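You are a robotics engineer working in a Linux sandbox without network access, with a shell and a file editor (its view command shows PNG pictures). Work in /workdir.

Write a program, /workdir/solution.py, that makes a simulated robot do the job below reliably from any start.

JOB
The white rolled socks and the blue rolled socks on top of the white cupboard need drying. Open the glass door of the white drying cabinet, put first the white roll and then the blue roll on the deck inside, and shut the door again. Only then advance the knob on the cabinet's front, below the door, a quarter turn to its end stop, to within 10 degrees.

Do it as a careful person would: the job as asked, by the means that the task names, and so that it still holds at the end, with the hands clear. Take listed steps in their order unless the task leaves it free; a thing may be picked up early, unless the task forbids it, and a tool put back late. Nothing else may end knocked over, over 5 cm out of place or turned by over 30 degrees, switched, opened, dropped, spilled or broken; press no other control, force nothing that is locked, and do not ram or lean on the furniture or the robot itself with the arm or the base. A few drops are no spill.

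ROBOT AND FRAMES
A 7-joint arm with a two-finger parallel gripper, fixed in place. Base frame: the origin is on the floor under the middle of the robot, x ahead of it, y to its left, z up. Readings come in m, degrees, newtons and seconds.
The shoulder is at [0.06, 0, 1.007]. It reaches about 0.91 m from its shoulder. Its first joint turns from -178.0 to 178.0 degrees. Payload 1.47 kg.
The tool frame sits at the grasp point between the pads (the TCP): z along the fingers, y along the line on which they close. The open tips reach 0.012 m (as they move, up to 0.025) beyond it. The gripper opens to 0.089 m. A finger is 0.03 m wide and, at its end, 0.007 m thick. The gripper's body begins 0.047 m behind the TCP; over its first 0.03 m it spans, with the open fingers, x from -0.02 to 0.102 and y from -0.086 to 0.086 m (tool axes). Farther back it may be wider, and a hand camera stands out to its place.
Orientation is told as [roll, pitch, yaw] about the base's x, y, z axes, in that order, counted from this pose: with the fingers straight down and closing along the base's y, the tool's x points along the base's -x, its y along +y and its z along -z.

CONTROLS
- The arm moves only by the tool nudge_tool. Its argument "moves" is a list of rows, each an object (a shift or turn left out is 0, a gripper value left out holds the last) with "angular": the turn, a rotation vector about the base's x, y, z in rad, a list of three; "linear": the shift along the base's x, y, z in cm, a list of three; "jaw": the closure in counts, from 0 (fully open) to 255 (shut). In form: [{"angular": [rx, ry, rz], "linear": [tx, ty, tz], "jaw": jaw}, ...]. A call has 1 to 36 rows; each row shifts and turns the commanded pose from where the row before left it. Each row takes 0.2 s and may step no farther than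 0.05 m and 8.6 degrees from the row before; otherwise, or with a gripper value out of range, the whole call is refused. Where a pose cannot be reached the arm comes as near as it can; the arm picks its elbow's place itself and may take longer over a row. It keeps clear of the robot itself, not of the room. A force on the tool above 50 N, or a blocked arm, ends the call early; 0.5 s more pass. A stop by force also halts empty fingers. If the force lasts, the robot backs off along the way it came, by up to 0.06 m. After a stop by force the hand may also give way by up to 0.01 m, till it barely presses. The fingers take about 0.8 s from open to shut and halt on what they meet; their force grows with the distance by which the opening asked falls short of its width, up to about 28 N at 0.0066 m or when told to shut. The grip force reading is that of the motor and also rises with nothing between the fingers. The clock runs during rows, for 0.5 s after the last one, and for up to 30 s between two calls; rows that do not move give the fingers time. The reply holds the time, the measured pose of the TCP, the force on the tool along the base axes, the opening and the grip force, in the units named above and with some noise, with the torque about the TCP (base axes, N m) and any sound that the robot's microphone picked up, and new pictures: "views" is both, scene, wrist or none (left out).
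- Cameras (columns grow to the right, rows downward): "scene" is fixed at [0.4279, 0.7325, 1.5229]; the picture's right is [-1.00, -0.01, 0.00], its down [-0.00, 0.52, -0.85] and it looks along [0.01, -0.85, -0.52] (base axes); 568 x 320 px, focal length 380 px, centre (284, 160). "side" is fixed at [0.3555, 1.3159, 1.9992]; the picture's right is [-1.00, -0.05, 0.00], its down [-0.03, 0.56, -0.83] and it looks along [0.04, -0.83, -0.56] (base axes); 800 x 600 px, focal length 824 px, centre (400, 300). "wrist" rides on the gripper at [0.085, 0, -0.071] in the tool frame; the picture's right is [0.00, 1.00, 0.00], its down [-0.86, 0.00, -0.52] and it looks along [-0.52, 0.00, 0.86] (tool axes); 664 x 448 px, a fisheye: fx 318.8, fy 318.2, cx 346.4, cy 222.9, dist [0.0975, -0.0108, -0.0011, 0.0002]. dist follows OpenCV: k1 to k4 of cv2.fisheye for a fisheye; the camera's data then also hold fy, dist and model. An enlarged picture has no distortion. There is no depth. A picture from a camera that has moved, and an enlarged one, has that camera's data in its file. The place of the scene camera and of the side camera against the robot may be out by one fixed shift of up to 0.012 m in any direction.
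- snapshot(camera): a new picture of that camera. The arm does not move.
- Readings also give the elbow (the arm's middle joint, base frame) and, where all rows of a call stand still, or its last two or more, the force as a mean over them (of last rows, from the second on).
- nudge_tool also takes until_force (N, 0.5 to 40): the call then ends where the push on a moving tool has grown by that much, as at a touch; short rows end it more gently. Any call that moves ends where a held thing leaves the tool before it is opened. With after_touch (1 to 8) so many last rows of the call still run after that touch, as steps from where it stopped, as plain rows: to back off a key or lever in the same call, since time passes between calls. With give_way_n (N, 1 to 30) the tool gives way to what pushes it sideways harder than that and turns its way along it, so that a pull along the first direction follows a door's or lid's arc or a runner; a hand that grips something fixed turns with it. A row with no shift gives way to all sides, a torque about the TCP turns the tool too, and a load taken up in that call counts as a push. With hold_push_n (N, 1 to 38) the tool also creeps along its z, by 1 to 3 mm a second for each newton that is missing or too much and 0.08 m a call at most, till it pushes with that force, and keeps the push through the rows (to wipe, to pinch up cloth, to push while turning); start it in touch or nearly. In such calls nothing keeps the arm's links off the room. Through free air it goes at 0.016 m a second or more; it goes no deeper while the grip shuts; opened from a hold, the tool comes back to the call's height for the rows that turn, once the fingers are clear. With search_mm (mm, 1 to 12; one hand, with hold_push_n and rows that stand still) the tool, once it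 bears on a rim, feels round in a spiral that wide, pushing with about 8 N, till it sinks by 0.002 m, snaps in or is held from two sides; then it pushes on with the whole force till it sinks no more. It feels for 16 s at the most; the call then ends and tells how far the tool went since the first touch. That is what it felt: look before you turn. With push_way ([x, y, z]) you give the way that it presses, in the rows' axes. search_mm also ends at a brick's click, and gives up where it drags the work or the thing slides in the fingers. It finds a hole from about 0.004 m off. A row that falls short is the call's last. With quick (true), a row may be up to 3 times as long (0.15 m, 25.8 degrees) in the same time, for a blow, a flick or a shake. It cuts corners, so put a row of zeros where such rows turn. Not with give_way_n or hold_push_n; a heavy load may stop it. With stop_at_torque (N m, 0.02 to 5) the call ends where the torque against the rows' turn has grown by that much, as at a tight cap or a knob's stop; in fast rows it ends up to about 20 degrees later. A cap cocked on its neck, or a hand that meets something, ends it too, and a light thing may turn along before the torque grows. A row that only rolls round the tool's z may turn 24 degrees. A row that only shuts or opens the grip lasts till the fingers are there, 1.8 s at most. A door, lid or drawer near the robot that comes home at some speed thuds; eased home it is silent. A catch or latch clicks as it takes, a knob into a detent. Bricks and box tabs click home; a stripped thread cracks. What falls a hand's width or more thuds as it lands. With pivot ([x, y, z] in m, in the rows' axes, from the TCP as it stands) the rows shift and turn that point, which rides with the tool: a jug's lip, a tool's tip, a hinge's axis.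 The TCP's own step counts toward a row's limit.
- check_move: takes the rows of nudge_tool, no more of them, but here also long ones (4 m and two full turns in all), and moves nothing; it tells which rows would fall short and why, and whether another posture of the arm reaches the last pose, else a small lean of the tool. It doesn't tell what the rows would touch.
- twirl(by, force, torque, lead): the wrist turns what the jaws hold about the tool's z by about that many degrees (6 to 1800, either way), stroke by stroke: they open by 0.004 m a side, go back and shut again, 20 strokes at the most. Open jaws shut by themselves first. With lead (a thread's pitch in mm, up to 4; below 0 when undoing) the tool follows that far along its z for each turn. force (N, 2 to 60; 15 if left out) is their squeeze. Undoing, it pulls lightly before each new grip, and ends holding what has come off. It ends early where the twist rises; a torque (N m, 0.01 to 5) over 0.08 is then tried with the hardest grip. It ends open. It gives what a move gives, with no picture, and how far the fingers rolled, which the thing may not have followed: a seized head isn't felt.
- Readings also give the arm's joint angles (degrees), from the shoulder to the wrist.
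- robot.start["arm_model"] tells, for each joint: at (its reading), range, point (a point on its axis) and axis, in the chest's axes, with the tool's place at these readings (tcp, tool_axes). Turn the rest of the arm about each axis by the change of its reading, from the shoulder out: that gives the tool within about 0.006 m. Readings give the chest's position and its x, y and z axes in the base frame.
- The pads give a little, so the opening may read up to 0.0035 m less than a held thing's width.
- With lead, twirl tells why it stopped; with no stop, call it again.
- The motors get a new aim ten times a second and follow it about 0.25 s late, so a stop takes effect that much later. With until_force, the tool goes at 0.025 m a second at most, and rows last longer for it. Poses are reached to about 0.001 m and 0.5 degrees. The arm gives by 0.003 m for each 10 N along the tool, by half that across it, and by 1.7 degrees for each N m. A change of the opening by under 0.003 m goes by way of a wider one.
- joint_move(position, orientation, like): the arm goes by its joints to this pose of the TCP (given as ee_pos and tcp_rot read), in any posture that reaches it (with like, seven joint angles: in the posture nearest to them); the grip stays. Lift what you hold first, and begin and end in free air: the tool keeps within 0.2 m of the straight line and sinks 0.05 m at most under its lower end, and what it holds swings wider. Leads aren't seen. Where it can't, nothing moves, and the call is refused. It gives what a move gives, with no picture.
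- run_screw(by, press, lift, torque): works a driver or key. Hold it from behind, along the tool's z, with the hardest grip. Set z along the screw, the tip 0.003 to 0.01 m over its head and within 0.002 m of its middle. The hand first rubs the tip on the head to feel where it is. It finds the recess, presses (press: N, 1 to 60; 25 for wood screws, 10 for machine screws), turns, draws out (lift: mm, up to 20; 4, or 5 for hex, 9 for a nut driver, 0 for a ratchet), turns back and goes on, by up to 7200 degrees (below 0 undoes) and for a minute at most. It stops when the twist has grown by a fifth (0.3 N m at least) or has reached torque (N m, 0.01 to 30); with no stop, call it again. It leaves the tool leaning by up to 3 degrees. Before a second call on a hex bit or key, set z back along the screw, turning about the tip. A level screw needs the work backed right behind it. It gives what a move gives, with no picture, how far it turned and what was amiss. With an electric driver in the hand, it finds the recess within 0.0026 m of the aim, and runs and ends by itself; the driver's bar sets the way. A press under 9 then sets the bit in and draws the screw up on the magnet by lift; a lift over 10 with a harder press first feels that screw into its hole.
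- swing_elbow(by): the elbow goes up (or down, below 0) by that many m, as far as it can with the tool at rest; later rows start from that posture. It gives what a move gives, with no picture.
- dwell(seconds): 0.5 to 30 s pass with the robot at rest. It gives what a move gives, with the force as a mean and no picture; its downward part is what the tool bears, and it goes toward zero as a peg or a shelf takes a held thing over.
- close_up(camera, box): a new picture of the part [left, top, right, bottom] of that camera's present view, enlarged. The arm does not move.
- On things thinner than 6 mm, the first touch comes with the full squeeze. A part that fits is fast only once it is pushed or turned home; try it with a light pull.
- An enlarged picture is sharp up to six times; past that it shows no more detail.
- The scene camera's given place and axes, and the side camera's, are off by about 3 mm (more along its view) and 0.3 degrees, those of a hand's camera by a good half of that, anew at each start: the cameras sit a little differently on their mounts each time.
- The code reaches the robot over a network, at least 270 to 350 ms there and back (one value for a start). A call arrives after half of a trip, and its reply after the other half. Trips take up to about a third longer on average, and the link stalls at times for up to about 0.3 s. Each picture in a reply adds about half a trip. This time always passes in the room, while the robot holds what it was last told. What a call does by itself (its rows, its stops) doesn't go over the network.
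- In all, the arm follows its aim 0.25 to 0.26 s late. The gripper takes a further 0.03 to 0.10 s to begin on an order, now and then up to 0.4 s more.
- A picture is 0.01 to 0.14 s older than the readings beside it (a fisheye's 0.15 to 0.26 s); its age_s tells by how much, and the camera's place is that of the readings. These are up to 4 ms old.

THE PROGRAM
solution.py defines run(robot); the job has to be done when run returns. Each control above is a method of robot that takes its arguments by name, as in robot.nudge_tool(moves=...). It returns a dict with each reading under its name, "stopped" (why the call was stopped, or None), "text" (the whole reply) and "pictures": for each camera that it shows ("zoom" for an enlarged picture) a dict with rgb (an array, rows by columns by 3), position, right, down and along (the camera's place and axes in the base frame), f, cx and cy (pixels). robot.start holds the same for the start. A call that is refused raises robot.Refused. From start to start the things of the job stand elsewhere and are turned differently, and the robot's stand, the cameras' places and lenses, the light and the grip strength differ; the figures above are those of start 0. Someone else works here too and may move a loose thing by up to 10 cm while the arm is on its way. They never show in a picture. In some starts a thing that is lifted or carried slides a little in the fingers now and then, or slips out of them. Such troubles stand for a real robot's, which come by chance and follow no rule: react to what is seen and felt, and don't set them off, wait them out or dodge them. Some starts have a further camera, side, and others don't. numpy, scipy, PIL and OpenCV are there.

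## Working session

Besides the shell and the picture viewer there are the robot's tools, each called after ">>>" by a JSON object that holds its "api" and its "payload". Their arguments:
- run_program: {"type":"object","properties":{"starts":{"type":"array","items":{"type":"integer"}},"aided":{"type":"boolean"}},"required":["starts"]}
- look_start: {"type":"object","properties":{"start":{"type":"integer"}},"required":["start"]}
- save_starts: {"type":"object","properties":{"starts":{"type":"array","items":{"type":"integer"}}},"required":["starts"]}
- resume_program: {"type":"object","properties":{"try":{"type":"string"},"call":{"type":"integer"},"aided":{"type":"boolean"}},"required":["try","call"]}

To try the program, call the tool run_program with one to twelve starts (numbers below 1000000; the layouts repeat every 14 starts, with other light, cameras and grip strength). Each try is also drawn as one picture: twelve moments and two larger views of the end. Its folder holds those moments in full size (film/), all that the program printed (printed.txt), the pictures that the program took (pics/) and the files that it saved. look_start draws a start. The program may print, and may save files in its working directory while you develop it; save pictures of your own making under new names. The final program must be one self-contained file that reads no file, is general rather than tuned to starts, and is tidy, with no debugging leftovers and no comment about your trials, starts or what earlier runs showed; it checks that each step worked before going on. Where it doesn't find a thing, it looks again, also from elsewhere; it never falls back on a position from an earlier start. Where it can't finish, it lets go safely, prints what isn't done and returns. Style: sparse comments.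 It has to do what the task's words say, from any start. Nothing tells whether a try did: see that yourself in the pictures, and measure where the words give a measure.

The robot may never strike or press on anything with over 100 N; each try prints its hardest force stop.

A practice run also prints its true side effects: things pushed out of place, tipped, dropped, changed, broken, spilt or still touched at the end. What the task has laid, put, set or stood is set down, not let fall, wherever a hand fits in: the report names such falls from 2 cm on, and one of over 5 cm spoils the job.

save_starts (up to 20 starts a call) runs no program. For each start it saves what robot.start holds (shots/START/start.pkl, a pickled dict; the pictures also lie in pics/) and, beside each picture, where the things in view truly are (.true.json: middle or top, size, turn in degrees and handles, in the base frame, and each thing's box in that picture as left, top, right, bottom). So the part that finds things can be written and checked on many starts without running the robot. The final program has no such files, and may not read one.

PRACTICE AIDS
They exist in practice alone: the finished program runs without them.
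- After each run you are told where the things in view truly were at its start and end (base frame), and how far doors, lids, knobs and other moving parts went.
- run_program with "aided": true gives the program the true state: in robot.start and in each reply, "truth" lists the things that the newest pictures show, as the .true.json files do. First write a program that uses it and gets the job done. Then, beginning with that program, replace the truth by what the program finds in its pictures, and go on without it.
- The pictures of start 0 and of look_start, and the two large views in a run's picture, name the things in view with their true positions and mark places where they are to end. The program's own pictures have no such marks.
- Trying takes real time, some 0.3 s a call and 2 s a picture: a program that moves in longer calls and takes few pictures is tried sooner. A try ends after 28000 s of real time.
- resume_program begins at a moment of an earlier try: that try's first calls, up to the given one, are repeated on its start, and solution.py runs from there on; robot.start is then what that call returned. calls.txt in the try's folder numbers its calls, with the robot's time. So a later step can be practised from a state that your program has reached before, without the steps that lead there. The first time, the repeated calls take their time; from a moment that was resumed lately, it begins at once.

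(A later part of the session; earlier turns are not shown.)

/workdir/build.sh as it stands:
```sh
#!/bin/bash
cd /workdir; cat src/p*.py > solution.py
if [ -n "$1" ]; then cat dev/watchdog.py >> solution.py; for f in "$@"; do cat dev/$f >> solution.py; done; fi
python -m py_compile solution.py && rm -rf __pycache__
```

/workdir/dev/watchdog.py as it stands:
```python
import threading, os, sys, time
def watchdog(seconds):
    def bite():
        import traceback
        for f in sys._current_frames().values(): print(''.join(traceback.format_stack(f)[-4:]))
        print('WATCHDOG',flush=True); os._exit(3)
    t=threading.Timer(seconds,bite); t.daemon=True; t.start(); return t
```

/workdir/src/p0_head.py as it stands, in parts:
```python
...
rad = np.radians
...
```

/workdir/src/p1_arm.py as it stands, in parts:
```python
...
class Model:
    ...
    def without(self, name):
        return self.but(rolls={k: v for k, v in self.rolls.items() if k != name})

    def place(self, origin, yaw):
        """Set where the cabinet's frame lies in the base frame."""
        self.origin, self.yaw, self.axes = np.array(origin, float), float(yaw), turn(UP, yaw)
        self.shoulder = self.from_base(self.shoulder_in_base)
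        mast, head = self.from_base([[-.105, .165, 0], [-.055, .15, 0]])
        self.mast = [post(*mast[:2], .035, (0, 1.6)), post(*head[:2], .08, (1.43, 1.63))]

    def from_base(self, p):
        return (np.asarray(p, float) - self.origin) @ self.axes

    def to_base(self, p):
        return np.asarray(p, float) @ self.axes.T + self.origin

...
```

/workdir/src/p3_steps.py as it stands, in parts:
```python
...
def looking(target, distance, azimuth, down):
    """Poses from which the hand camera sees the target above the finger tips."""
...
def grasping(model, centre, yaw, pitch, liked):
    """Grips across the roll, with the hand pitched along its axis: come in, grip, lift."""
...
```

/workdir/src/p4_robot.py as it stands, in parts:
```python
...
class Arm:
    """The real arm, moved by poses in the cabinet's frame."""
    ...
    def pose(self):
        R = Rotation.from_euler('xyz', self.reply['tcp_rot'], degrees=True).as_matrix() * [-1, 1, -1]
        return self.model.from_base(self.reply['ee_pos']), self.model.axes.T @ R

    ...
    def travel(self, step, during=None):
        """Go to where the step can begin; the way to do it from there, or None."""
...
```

>>> {"api": "run_program", "payload": {"starts": [8], "aided": true}}

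```text
start 8: the program ran to its end; ended at 325 s after 132 calls; force stops 0; side effects: none; picture: runs/006_start8/film.png
truly, at the start (base frame, m): shoe dryer door middle [0.651, -0.432, 0.985], turned to 0.0 degrees (shut 0.0, open 110.0); rolled socks middle [0.799, -0.141, 0.83], turned 161.0 degrees; shoe dryer top [0.828, -0.42, 0.864], turned -90.0 degrees; rolled socks middle [0.679, -0.012, 0.83], turned -161.0 degrees; shoe dryer knob middle [0.636, -0.493, 0.829], turned to 0.0 degrees (shut 0.0, open 90.0)
truly, at the end (base frame, m): shoe dryer door middle [0.65, -0.432, 0.985], turned to 0.0 degrees (shut 0.0, open 110.0); rolled socks middle [0.743, -0.479, 0.894], turned 156.0 degrees; rolled socks middle [0.738, -0.355, 0.894], turned -161.0 degrees; shoe dryer knob middle [0.636, -0.493, 0.829], turned to 90.0 degrees (shut 0.0, open 90.0); dampness needle middle [0.642, -0.548, 0.833], turned to -0.0 degrees (shut 0.0, open 64.0); top right shoe care cupboard drawer middle [0.767, -0.44, 0.63], slid to 0.0 (shut 0.0, open 0.348); shoe drying cabinet middle [0.832, -0.42, 0.951], turned -90.0 degrees
truly, parts that move: shoe dryer door turns from 0 (shut) to 110 (open) degrees: 0 at the start, 0 to 106.3 on the way, 0 at the end; shoe dryer knob turns from 0 (shut) to 90 (open) degrees: 0 at the start, 0 to 90 on the way, 90 at the end; top right shoe care cupboard drawer slides from 0 (shut) to 348 (open) mm: 0 at the start, 0 to 0 on the way, 0 at the end; shoe dryer fan turns from 0 (shut) to 360 (open) degrees: 0 at the start, 0 to 20959.1 on the way, 20959.1 at the end; shoe care cupboard door turns from 0 (shut) to 108 (open) degrees: 0 at the start, 0 to 0 on the way, 0 at the end; top left shoe care cupboard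 drawer slides from 0 (shut) to 348 (open) mm: 0 at the start, 0 to 0 on the way, 0 at the end; dampness needle turns from 0 (shut) to 64 (open) degrees: -0 at the start, -0 to -0 on the way, -0 at the end
anged by as much as was asked; the commanded pose now lies on the row's line, as far along as the tool got []
[ 0.002 -0.    -0.008]
out t 207.4 F [-0.1  0.2 -0.6] T [-0.02, -0.04, 0.04] w 0.0779 0.2 None []
{'centre': array([[ 0.086, -0.105,  0.893]]), 'along': array([0.34])} [(array([ 0.098, -0.229,  0.894]), np.float64(2.722713633111154)), (array([ 0.094, -0.105,  0.894]), np.float64(-2.8099800957108707))]
at handle t 229.3 F [-0.2  0.7  0. ] T [0.02, 0.0, 0.0] w 0.0417 0.1 None []
gripped t 230.9 F [ 3.6 -1.4  0.1] T [-0.01, -0.04, 0.01] w 0.0098 19.5 None []
  door 92 t 233.4 F [ 4.9 -0.3 -0.3] T [0.0, -0.14, 0.12] w 0.0098 20.1 None []
  door 78 t 236.0 F [4.  0.9 3.1] T [0.02, -0.12, 0.05] w 0.0098 20.1 None []
  door 65 t 238.6 F [4.8 2.  4. ] T [0.12, -0.14, 0.01] w 0.0098 19.7 None []
  door 60 t 240.1 F [5.5 1.8 4.4] T [0.09, -0.1, 0.08] w 0.0098 20.2 None []
released t 243.6 F [-0.3 -0.1  0.1] T [-0.03, 0.01, 0.0] w 0.0427 0.1 None []
door [60.5]
at handle t 265.2 F [ 0.   0.6 -0.1] T [-0.03, -0.02, 0.04] w 0.0427 0.1 None []
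gripped t 266.6 F [-0.4 -0.4  0.3] T [0.04, 0.07, 0.04] w 0.0102 19.1 None []
  door 46 t 269.4 F [-3.  -1.5 -1. ] T [-0.04, -0.02, 0.06] w 0.0102 19.7 None []
  door 32 t 272.0 F [-1.5 -3.2 -0.6] T [-0.07, 0.11, 0.06] w 0.0102 19.9 None []
  door 18 t 274.7 F [-2.1 -2.9 -1.5] T [-0.07, 0.09, 0.01] w 0.0102 20.2 None []
  door 5 t 277.3 F [-1.1 -4.5 -2.9] T [-0.08, -0.01, -0.04] w 0.0102 20.0 None []
  door 0 t 278.7 F [ 1.5 -7.4 -2.9] T [-0.18, 0.02, 0.06] w 0.0102 19.6 None []
released t 282.4 F [ 0.  -0.1 -0.4] T [0.0, 0.07, 0.0] w 0.0426 0.1 None []
door [0.0]
at knob t 299.7 F [1.1 0.4 0.3] T [0.02, 0.0, -0.03] w 0.0406 0.0 None []
gripped t 301.2 F [-0.2 -0.4  0.4] T [-0.02, -0.18, -0.09] w 0.0285 20.0 None []
  knob 7 t 303.7 F [-3.7  2.4  3. ] T [0.0, -0.18, -0.16] w 0.0285 19.5 None []
[13.3]
  knob 9 t 306.2 F [-3.   4.   2.8] T [0.04, -0.05, 0.1] w 0.0285 20.1 None []
[26.8]
  knob 11 t 308.7 F [-2.4  2.1  3.5] T [-0.01, -0.07, 0.07] w 0.0285 20.5 None []
[39.8]
  knob 13 t 311.2 F [-6.7  4.1  6. ] T [0.05, -0.09, -0.06] w 0.0285 20.2 None []
[53.0]
  knob 15 t 313.7 F [-6.   4.1  6.6] T [0.11, 0.02, 0.21] w 0.0285 20.1 None []
[66.4]
  knob 17 t 316.2 F [-8.9  4.   8. ] T [0.2, -0.04, 0.05] w 0.0285 20.2 None []
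[79.7]
  knob 19 t 318.7 F [-6.9  3.3  7.1] T [0.04, -0.1, 0.23] w 0.0285 19.9 None []
[90.0]
  knob 20 t 320.8 F [-9.1  4.6  7.5] T [-0.06, -0.11, 0.22] w 0.0285 19.9 None []
[90.0]
301.96149492263794
```

```bash
cd /workdir; cut -c1-330 runs/006_start8/printed.txt | head -50; ls runs/006_start8/pics | tr '\n' ' '
```

```text
at handle t 43.1 F [ 0.5  0.4 -0.5] T [0.01, -0.01, 0.0] w 0.0431 0.0 None []
gripped t 44.6 F [-0.3 -0.7  0.3] T [-0.04, 0.04, 0.02] w 0.01 20.0 None []
  door 14 t 47.2 F [ 1.5  3.7 -0.5] T [-0.02, -0.06, -0.05] w 0.01 20.3 None []
  door 28 t 49.9 F [ 2.1  2.9 -0.4] T [0.06, -0.16, -0.05] w 0.01 20.4 None []
  door 42 t 52.5 F [3.3 3.1 0. ] T [0.03, -0.02, -0.06] w 0.01 19.7 None []
  door 55 t 55.1 F [ 2.1  1.1 -5.6] T [0.02, -0.04, 0.03] w 0.01 19.5 None []
  door 60 t 56.5 F [ 2.7  1.8 -3.4] T [0.12, -0.08, -0.05] w 0.01 20.1 None []
released t 60.0 F [ 0.2 -0.3  0.2] T [0.0, 0.0, -0.01] w 0.0424 0.1 None []
door [60.1]
at handle t 80.9 F [-0.6  0.3 -1. ] T [-0.01, 0.0, 0.0] w 0.0424 0.0 None []
gripped t 82.3 F [1.3 0.8 0.1] T [-0.01, 0.11, 0.04] w 0.0097 19.9 None []
  door 74 t 84.9 F [3.7 0.6 0.1] T [0.06, 0.3, 0.03] w 0.0097 19.4 None []
  door 88 t 87.7 F [ 3.7 -0.7 -0.4] T [0.04, 0.02, -0.04] w 0.0097 19.7 None []
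  door 101 t 90.3 F [ 2.5 -1.  -2. ] T [-0.03, -0.03, -0.07] w 0.0097 20.2 None []
  door 106 t 91.7 F [ 0.  -0.8 -4.1] T [0.01, 0.04, -0.07] w 0.0097 19.9 None []
released t 95.2 F [ 0.   0.1 -0.3] T [0.03, -0.05, -0.04] w 0.043 0.1 None []
door [106.2]
at roll t 114.8 F [-0.6 -0.1 -0.1] T [-0.01, 0.04, 0.0] w 0.0887 0.1 None []
gripped t 117.7 F [ 1.5 -0.1  4.1] T [-0.01, 0.01, 0.04] w 0.0442 17.0 None []
lifted t 119.3 F [-1.2  0.2 -0.3] T [-0.01, -0.02, 0.01] w 0.0442 16.4 None []
load (array([-0.003,  0.   ,  0.011]), array([0.498, 0.   , 0.867])) true [array([-0.002, -0.   ,  0.014]), array([-0.131, -0.084, -0.095])]
outside t 149.1 F [-0.6 -0.2 -0.1] T [0.0, -0.01, 0.0] w 0.0442 16.4 None []
over deck t 152.3 F [-0.5  0.7 -0.4] T [0.0, 0.01, 0.01] w 0.0442 16.0 None []
down t 154.4 F [-0.7 -0.6  0.3] T [0.0, 0.05, 0.0] w 0.0442 15.9 stopped in row 4: the force on the tool changed by as much as was asked; the commanded pose now lies on the row's line, as far along as the tool got []
[-0.001 -0.    -0.006]
out t 158.4 F [-0.5 -0.3 -0.2] T [-0.01, -0.05, 0.01] w 0.0783 0.0 None []
{'centre': array([[ 0.096, -0.229,  0.893]]), 'along': array([-0.439])} [(array([ 0.098, -0.229,  0.894]), np.float64(2.722713633111154)), (array([0.035, 0.238, 0.83 ]), np.float64(-2.8099800957108707))]
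at roll t 177.3 F [-0.6  0.1  0.5] T [0.0, 0.01, 0.02] w 0.0888 0.0 None []
gripped t 179.7 F [-1.4  1.1  3.3] T [0.1, 0.03, 0.0] w 0.0518 16.0 None []
lifted t 181.8 F [ 0.2  0.2 -0.6] T [0.02, -0.01, -0.03] w 0.0457 17.5 None []
load (array([-0.   , -0.   ,  0.015]), array([ 0.597, -0.   ,  0.802])) true [array([ 0.036,  0.464, -0.038]), array([ 0.003, -0.001,  0.021])]
outside t 198.1 F [-0.5 -0.4 -1.6] T [-0.03, -0.01, 0.01] w 0.0457 17.1 None []
over deck t 201.3 F [-0.6 -0.1 -1.1] T [-0.01, 0.0, 0.02] w 0.0457 16.9 None []
down t 203.6 F [ 1.3  0.4 -0.7] T [-0.01, -0.03, 0.01] w 0.0457 16.6 stopped in row 5: the force on the tool changed by as much as was asked; the commanded pose now lies on the row's line, as far along as the tool got []
[ 0.002 -0.    -0.008]
out t 207.4 F [-0.1  0.2 -0.6] T [-0.02, -0.04, 0.04] w 0.0779 0.2 None []
{'centre': array([[ 0.086, -0.105,  0.893]]), 'along': array([0.34])} [(array([ 0.098, -0.229,  0.894]), np.float64(2.722713633111154)), (array([ 0.094, -0.105,  0.894]), np.float64(-2.8099800957108707))]
at handle t 229.3 F [-0.2  0.7  0. ] T [0.02, 0.0, 0.0] w 0.0417 0.1 None []
gripped t 230.9 F [ 3.6 -1.4  0.1] T [-0.01, -0.04, 0.01] w 0.0098 19.5 None []
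  door 92 t 233.4 F [ 4.9 -0.3 -0.3] T [0.0, -0.14, 0.12] w 0.0098 20.1 None []
  door 78 t 236.0 F [4.  0.9 3.1] T [0.02, -0.12, 0.05] w 0.0098 20.1 None []
  door 65 t 238.6 F [4.8 2.  4. ] T [0.12, -0.14, 0.01] w 0.0098 19.7 None []
  door 60 t 240.1 F [5.5 1.8 4.4] T [0.09, -0.1, 0.08] w 0.0098 20.2 None []
released t 243.6 F [-0.3 -0.1  0.1] T [-0.03, 0.01, 0.0] w 0.0427 0.1 None []
door [60.5]
at handle t 265.2 F [ 0.   0.6 -0.1] T [-0.03, -0.02, 0.04] w 0.0427 0.1 None []
gripped t 266.6 F [-0.4 -0.4  0.3] T [0.04, 0.07, 0.04] w 0.0102 19.1 None []
  door 46 t 269.4 F [-3.  -1.5 -1. ] T [-0.04, -0.02, 0.06] w 0.0102 19.7 None []
  door 32 t 272.0 F [-1.5 -3.2 -0.6] T [-0.07, 0.11, 0.06] w 0.0102 19.9 None []
  door 18 t 274.7 F [-2.1 -2.9 -1.5] T [-0.07, 0.09, 0.01] w 0.0102 20.2 None []
000_scene.json 000_scene.png 000_side.json 000_side.png 000_wrist.json 000_wrist.png 001_side.json 001_side.png 002_side.json 002_side.png 007_wrist.json 007_wrist.png 014_wrist.json 014_wrist.png 027_side.json 027_side.png 028_wrist.json 028_wrist.png 034_wrist.json 034_wrist.png 045_side.json 045_side.png 047_wrist.json 047_wrist.png 052_wrist.json 052_wrist.png 055_wrist.json 055_wrist.png 059_wrist.json 059_wrist.png 060_side.json 060_side.png 068_wrist.json 068_wrist.png 070_wrist.json 070_wrist.png 075_wrist.json 075_wrist.png 076_side.json 076_side.png 081_wrist.json 081_wrist.png 083_wrist.json 083_wrist.png 087_wrist.json 087_wrist.png 088_side.json 088_side.png 092_wrist.json 092_wrist.png 094_wrist.json 094_wrist.png 099_wrist.json 099_wrist.png 100_side.json 100_side.png 105_wrist.json 105_wrist.png 116_side.json 116_side.png 117_wrist.json 117_wrist.png 122_wrist.json 122_wrist.png 133_side.json 133_side.png 134_wrist.json 134_wrist.png 139_wrist.json 139_wrist.png 142_wrist.json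 142_wrist.png 144_wrist.json 144_wrist.png 146_wrist.json 146_wrist.png 148_wrist.json 148_wrist.png 151_wrist.json 151_wrist.png 153_wrist.json 153_wrist.png 155_wrist.json 155_wrist.png 157_wrist.json 157_wrist.png 159_wrist.json 159_wrist.png 162_wrist.json 162_wrist.png 
```

View /workdir/runs/006_start8/film.png

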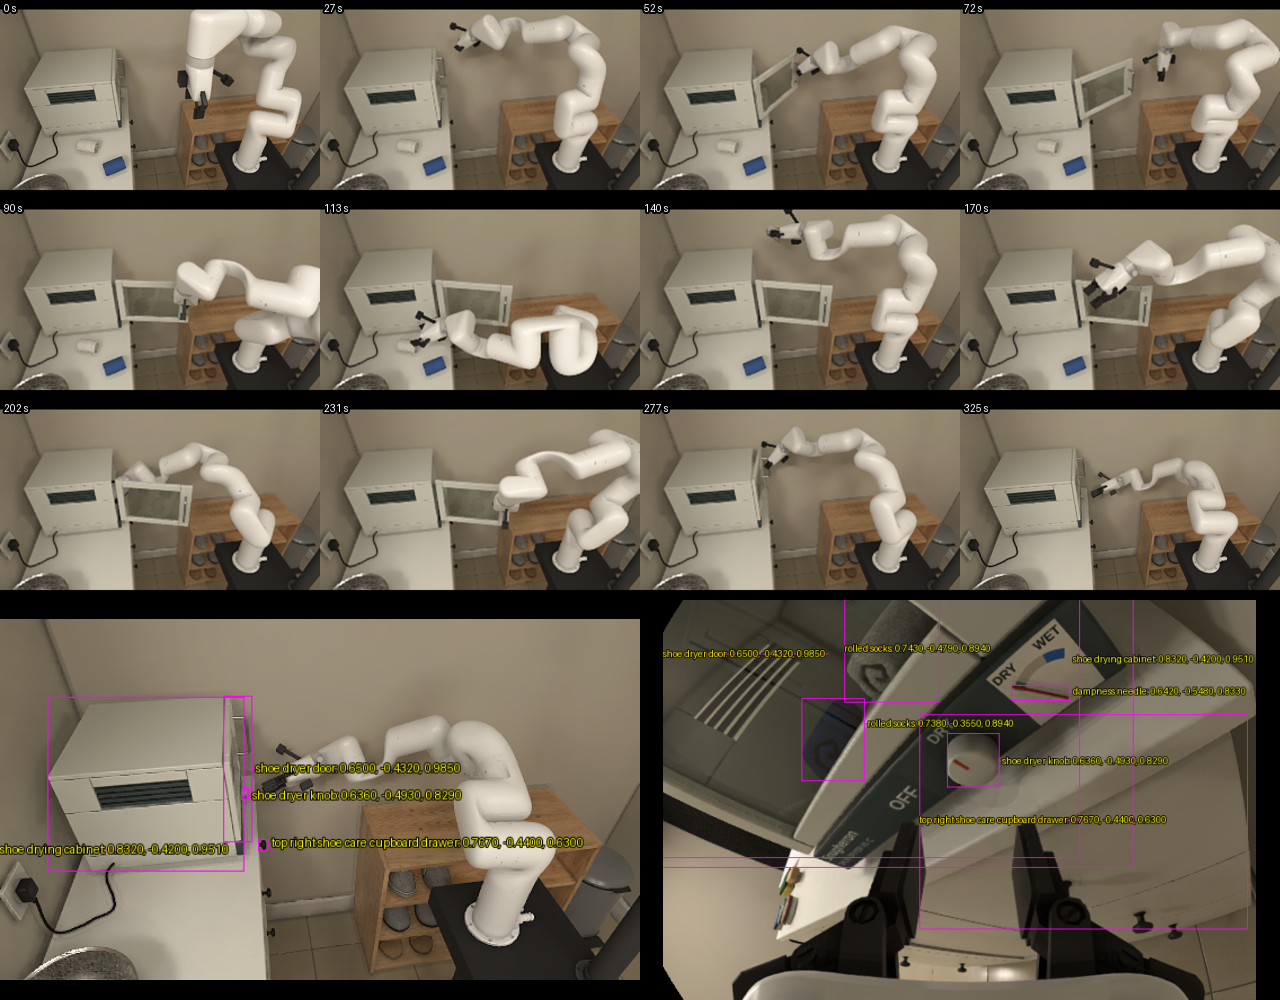

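```bash
cd /workdir; cat > dev/mont.py <<'EOF'
import sys
from PIL import Image, ImageDraw
d=sys.argv[1]; cols=int(sys.argv[2]); sc=float(sys.argv[3]); names=sys.argv[4:]
a=[Image.open(f'{d}/{n}.png').convert('RGB') for n in names]
a=[i.resize((int(i.width*sc),int(i.height*sc)),Image.LANCZOS) for i in a]
w=max(i.width for i in a); h=max(i.height for i in a)
M=Image.new('RGB',(w*cols,h*((len(a)+cols-1)//cols)))
for k,(i,n) in enumerate(zip(a,names)):
    ImageDraw.Draw(i).text((3,3),n,fill=(255,255,0)); M.paste(i,((k%cols)*w,(k//cols)*h))
M.save('/workdir/t.png')
EOF
python dev/mont.py runs/006_start8/pics 3 0.8 {007,014,028,034,047,052,055,059,068,070,075,081}_wrist
```

```text
(no output)
```

View /workdir/t.png

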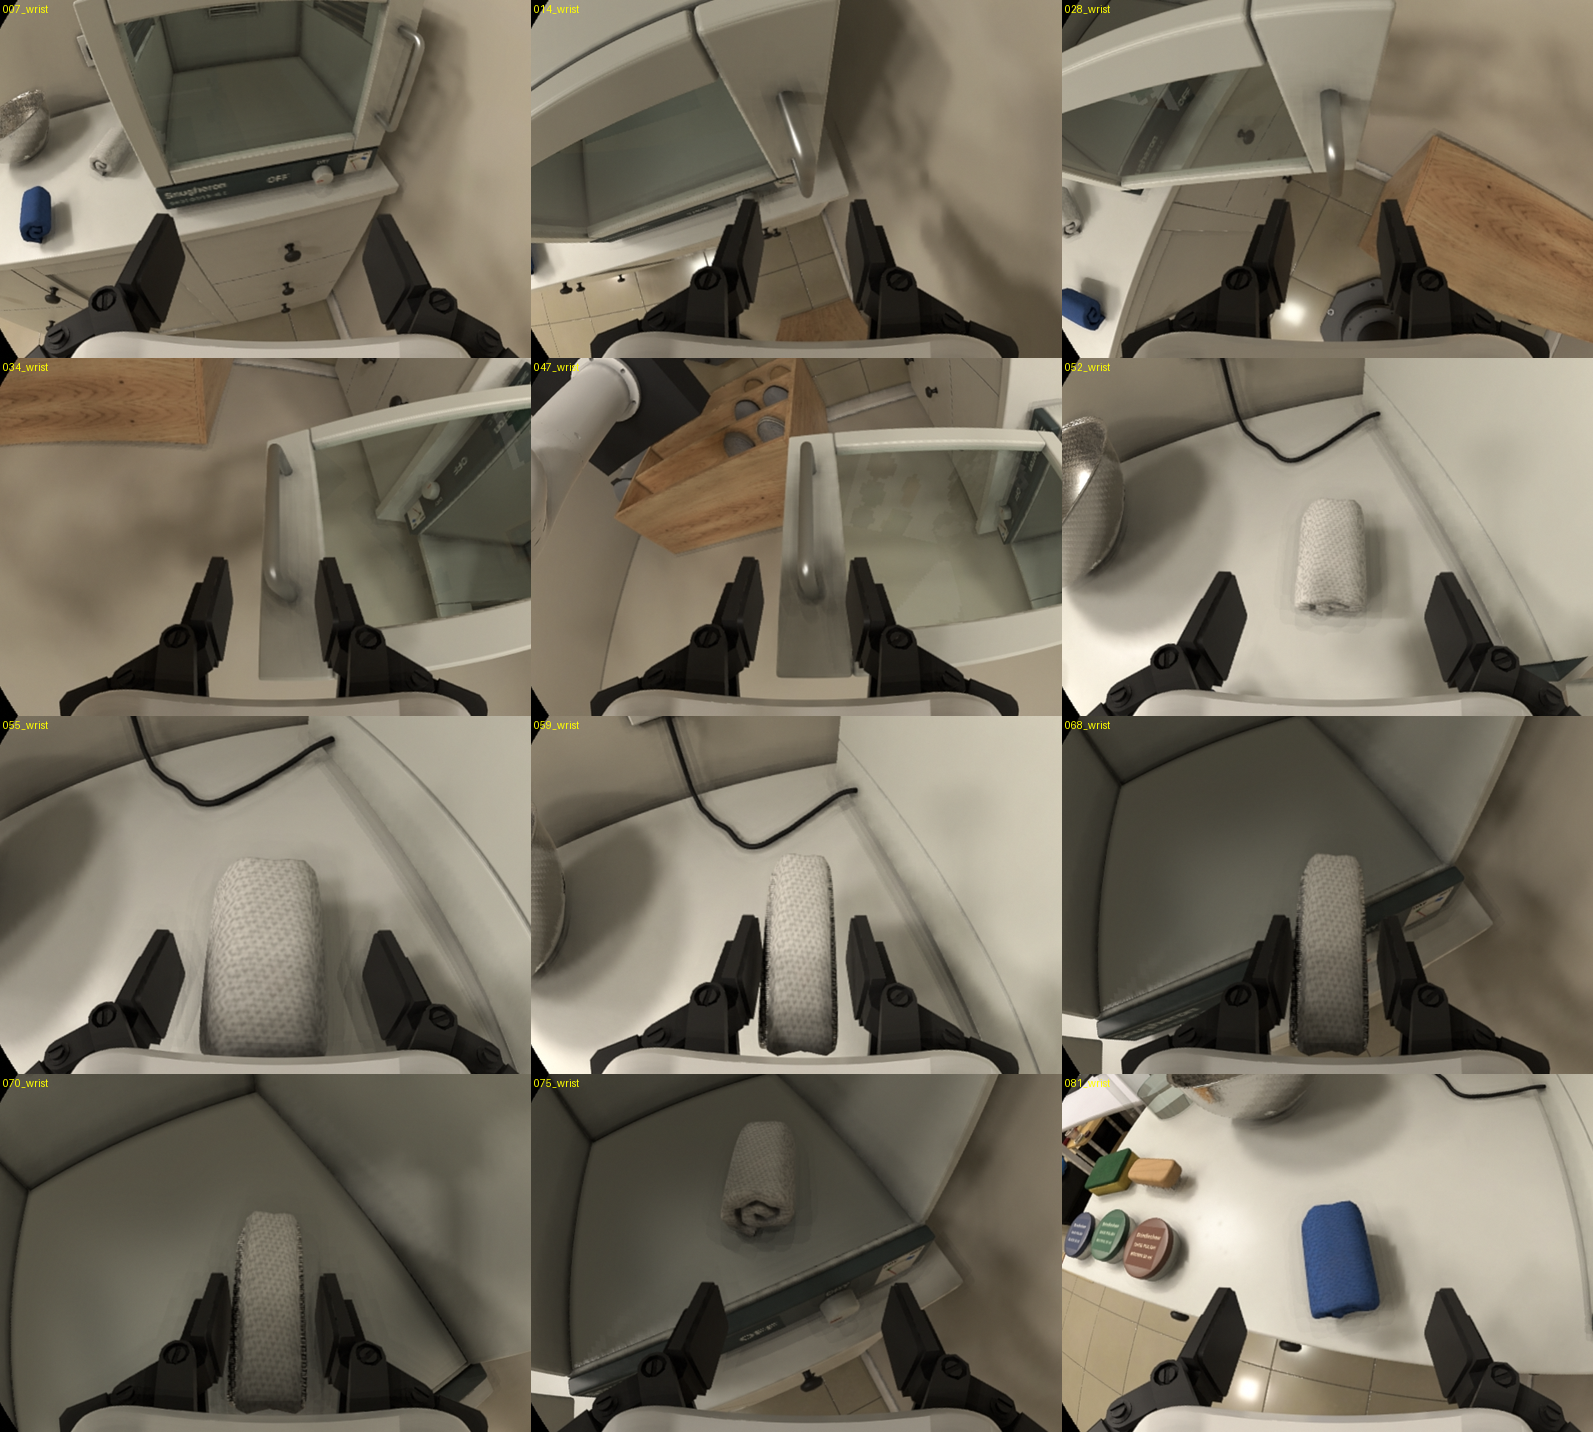

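```bash
cd /workdir; grep -h -A12 '"rolled socks"' shots/0/pics/000_side.true.json | head -40 | tr -d '\n' | cut -c1-900; echo; cat > src/p5_sight.py <<'EOF'

# ---------------------------------------------------------------- pictures

class View:
    """A picture and its camera, in the base frame."""

    def __init__(self, picture):
        self.rgb = np.asarray(picture['rgb'])
        self.position = np.asarray(picture['position'], float)
        self.axes = np.array([picture['right'], picture['down'], picture['along']], float)
        self.centre = np.array([picture['cx'], picture['cy']]) - 0.5
        self.focus = np.array([picture['f'], picture.get('fy', picture['f'])])
        self.fisheye = picture['dist'] if picture.get('model') == 'fisheye' else None

    def project(self, points):
        d = (np.asarray(points, float) - self.position) @ self.axes.T
        if self.fisheye is None:
            scale = 1 / np.maximum(d[..., 2], 1e-4)
        else:
            off = np.hypot(d[..., 0], d[..., 1]) + 1e-9
            angle = np.minimum(np.arctan2(off, d[..., 2]), 1.6)
            scale = angle * np.polyval([*self.fisheye[::-1], 1], angle ** 2) / off
        return self.centre + self.focus * d[..., :2] * scale[..., None]
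EOF
cat > dev/t_data1.py <<'EOF'
import time,pickle
def run(robot):
    wd=watchdog(500); t0=time.time(); out=[]
    arm=Arm(robot); m=arm.model
    th=robot.start['truth']; d=[t for t in th if t['name']=='shoe dryer door'][0]; k=[t for t in th if t['name']=='shoe dryer knob']
    yaw=np.arctan2(*(np.array(d['centre'] if 'centre' in d else d['middle'])[:2]-d['pivot'][:2])[::-1])+np.pi/2
    yaw=np.round(yaw/rad(45))*rad(45)
    m.place([*d['pivot'][:2],0],yaw)
    def rolls(th): return [(m.from_base(t['centre']),rad(t['yaw'])-m.yaw) for t in th if t['name']=='rolled socks']
    m.rolls=dict(enumerate(rolls(th)))
    def keep(tag,r,cam):
        p=dict(r['pictures'][cam]); v=View(p); p['rgb']=cv2.imencode('.png',p['rgb'])[1]
        out.append(dict(tag=tag,pic=p,rolls=rolls(r.get('truth',[])),origin=m.origin,yaw=m.yaw,width=m.width,pose=arm.pose())); return v
    def pic(tag): return keep(tag,robot.snapshot(camera='wrist'),'wrist')
    def zoom(tag,v,c,half):
        P=m.to_base(c); uv=v.project(P); h=half*320/np.linalg.norm(P-v.position); h=min(h,220)
        uv=np.clip(uv,h,[664-h,448-h]); keep(tag,robot.close_up(camera='wrist',box=[int(x) for x in (*(uv-h),*(uv+h))]),'zoom')
    if arm.travel(looking(np.array([0,-.17,.93]),(.3,.42),(-45,15),(15,50))): v=pic('front')
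    if arm.travel(looking(np.array([.13,.22,.83]),(.32,.42),(-50,50),(50,85))):
        v=pic('over'); zoom('overzoom',v,[.13,.22,.83],.22); m.rolls=dict(enumerate(out[-2]['rolls']))
        for c,y in m.rolls.values(): zoom('rollzoom',v,c,.1)
    for k in list(m.rolls):
        c,y=m.rolls[k]
        w=arm.travel(grasping(m,c,y,(18,60),24),m.without(k))
        if w is not None: v=pic('pre'); zoom('prezoom',v,c,.085)
        print(k,w is not None,c.round(3),[r[0].round(3) for r in out[-1]['rolls']])
    pickle.dump(out,open('data.pkl','wb')); print(time.time()-t0); wd.cancel()
EOF
./build.sh t_data1.py
```

```text
{"time_s": 0.0, "things": [{"name": "shoe dryer door", "centre": [0.601, -0.382, 0.985], "handles": [[0.558, -0.515, 0.985]], "moves": "turns", "axis": [0.0, 0.0, -1.0], "pivot": [0.594, -0.2, 0.98], "now": 0.0, "shut_open": [0.0, 110.0], "box": [317, 182, 358, 340]}, {"name": "rolled socks", "centre": [0.603, 0.128, 0.83], "size": [0.085, 0.07, 0.059], "yaw": 43.0, "tilt": 0, "foot_top_z": [0.8, 0.859], "box": [279, 431, 329, 472]}, {"name": "rolled socks", "centre": [0.657, -0.002, 0.83], "size": [0.085, 0.07, 0.059], "yaw": -45.0, "tilt": 0, "foot_top_z": [0.8, 0.859], "box": [269, 388, 313, 426]}, {"name": "shoe dryer knob", "centre": [0.586, -0.443, 0.829], "handles": [[0.585, -0.443, 0.829]], "moves": "turns", "axis": [1.0, 0.0, 0.0], "pivot": [0.594, -0.443, 0.829], "now": 0.0, "shut_open": [0.0, 90.0], "box": [340, 289, 348, 301]}, {"name": "shoe drying cabinet", "centre": [0.782
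```

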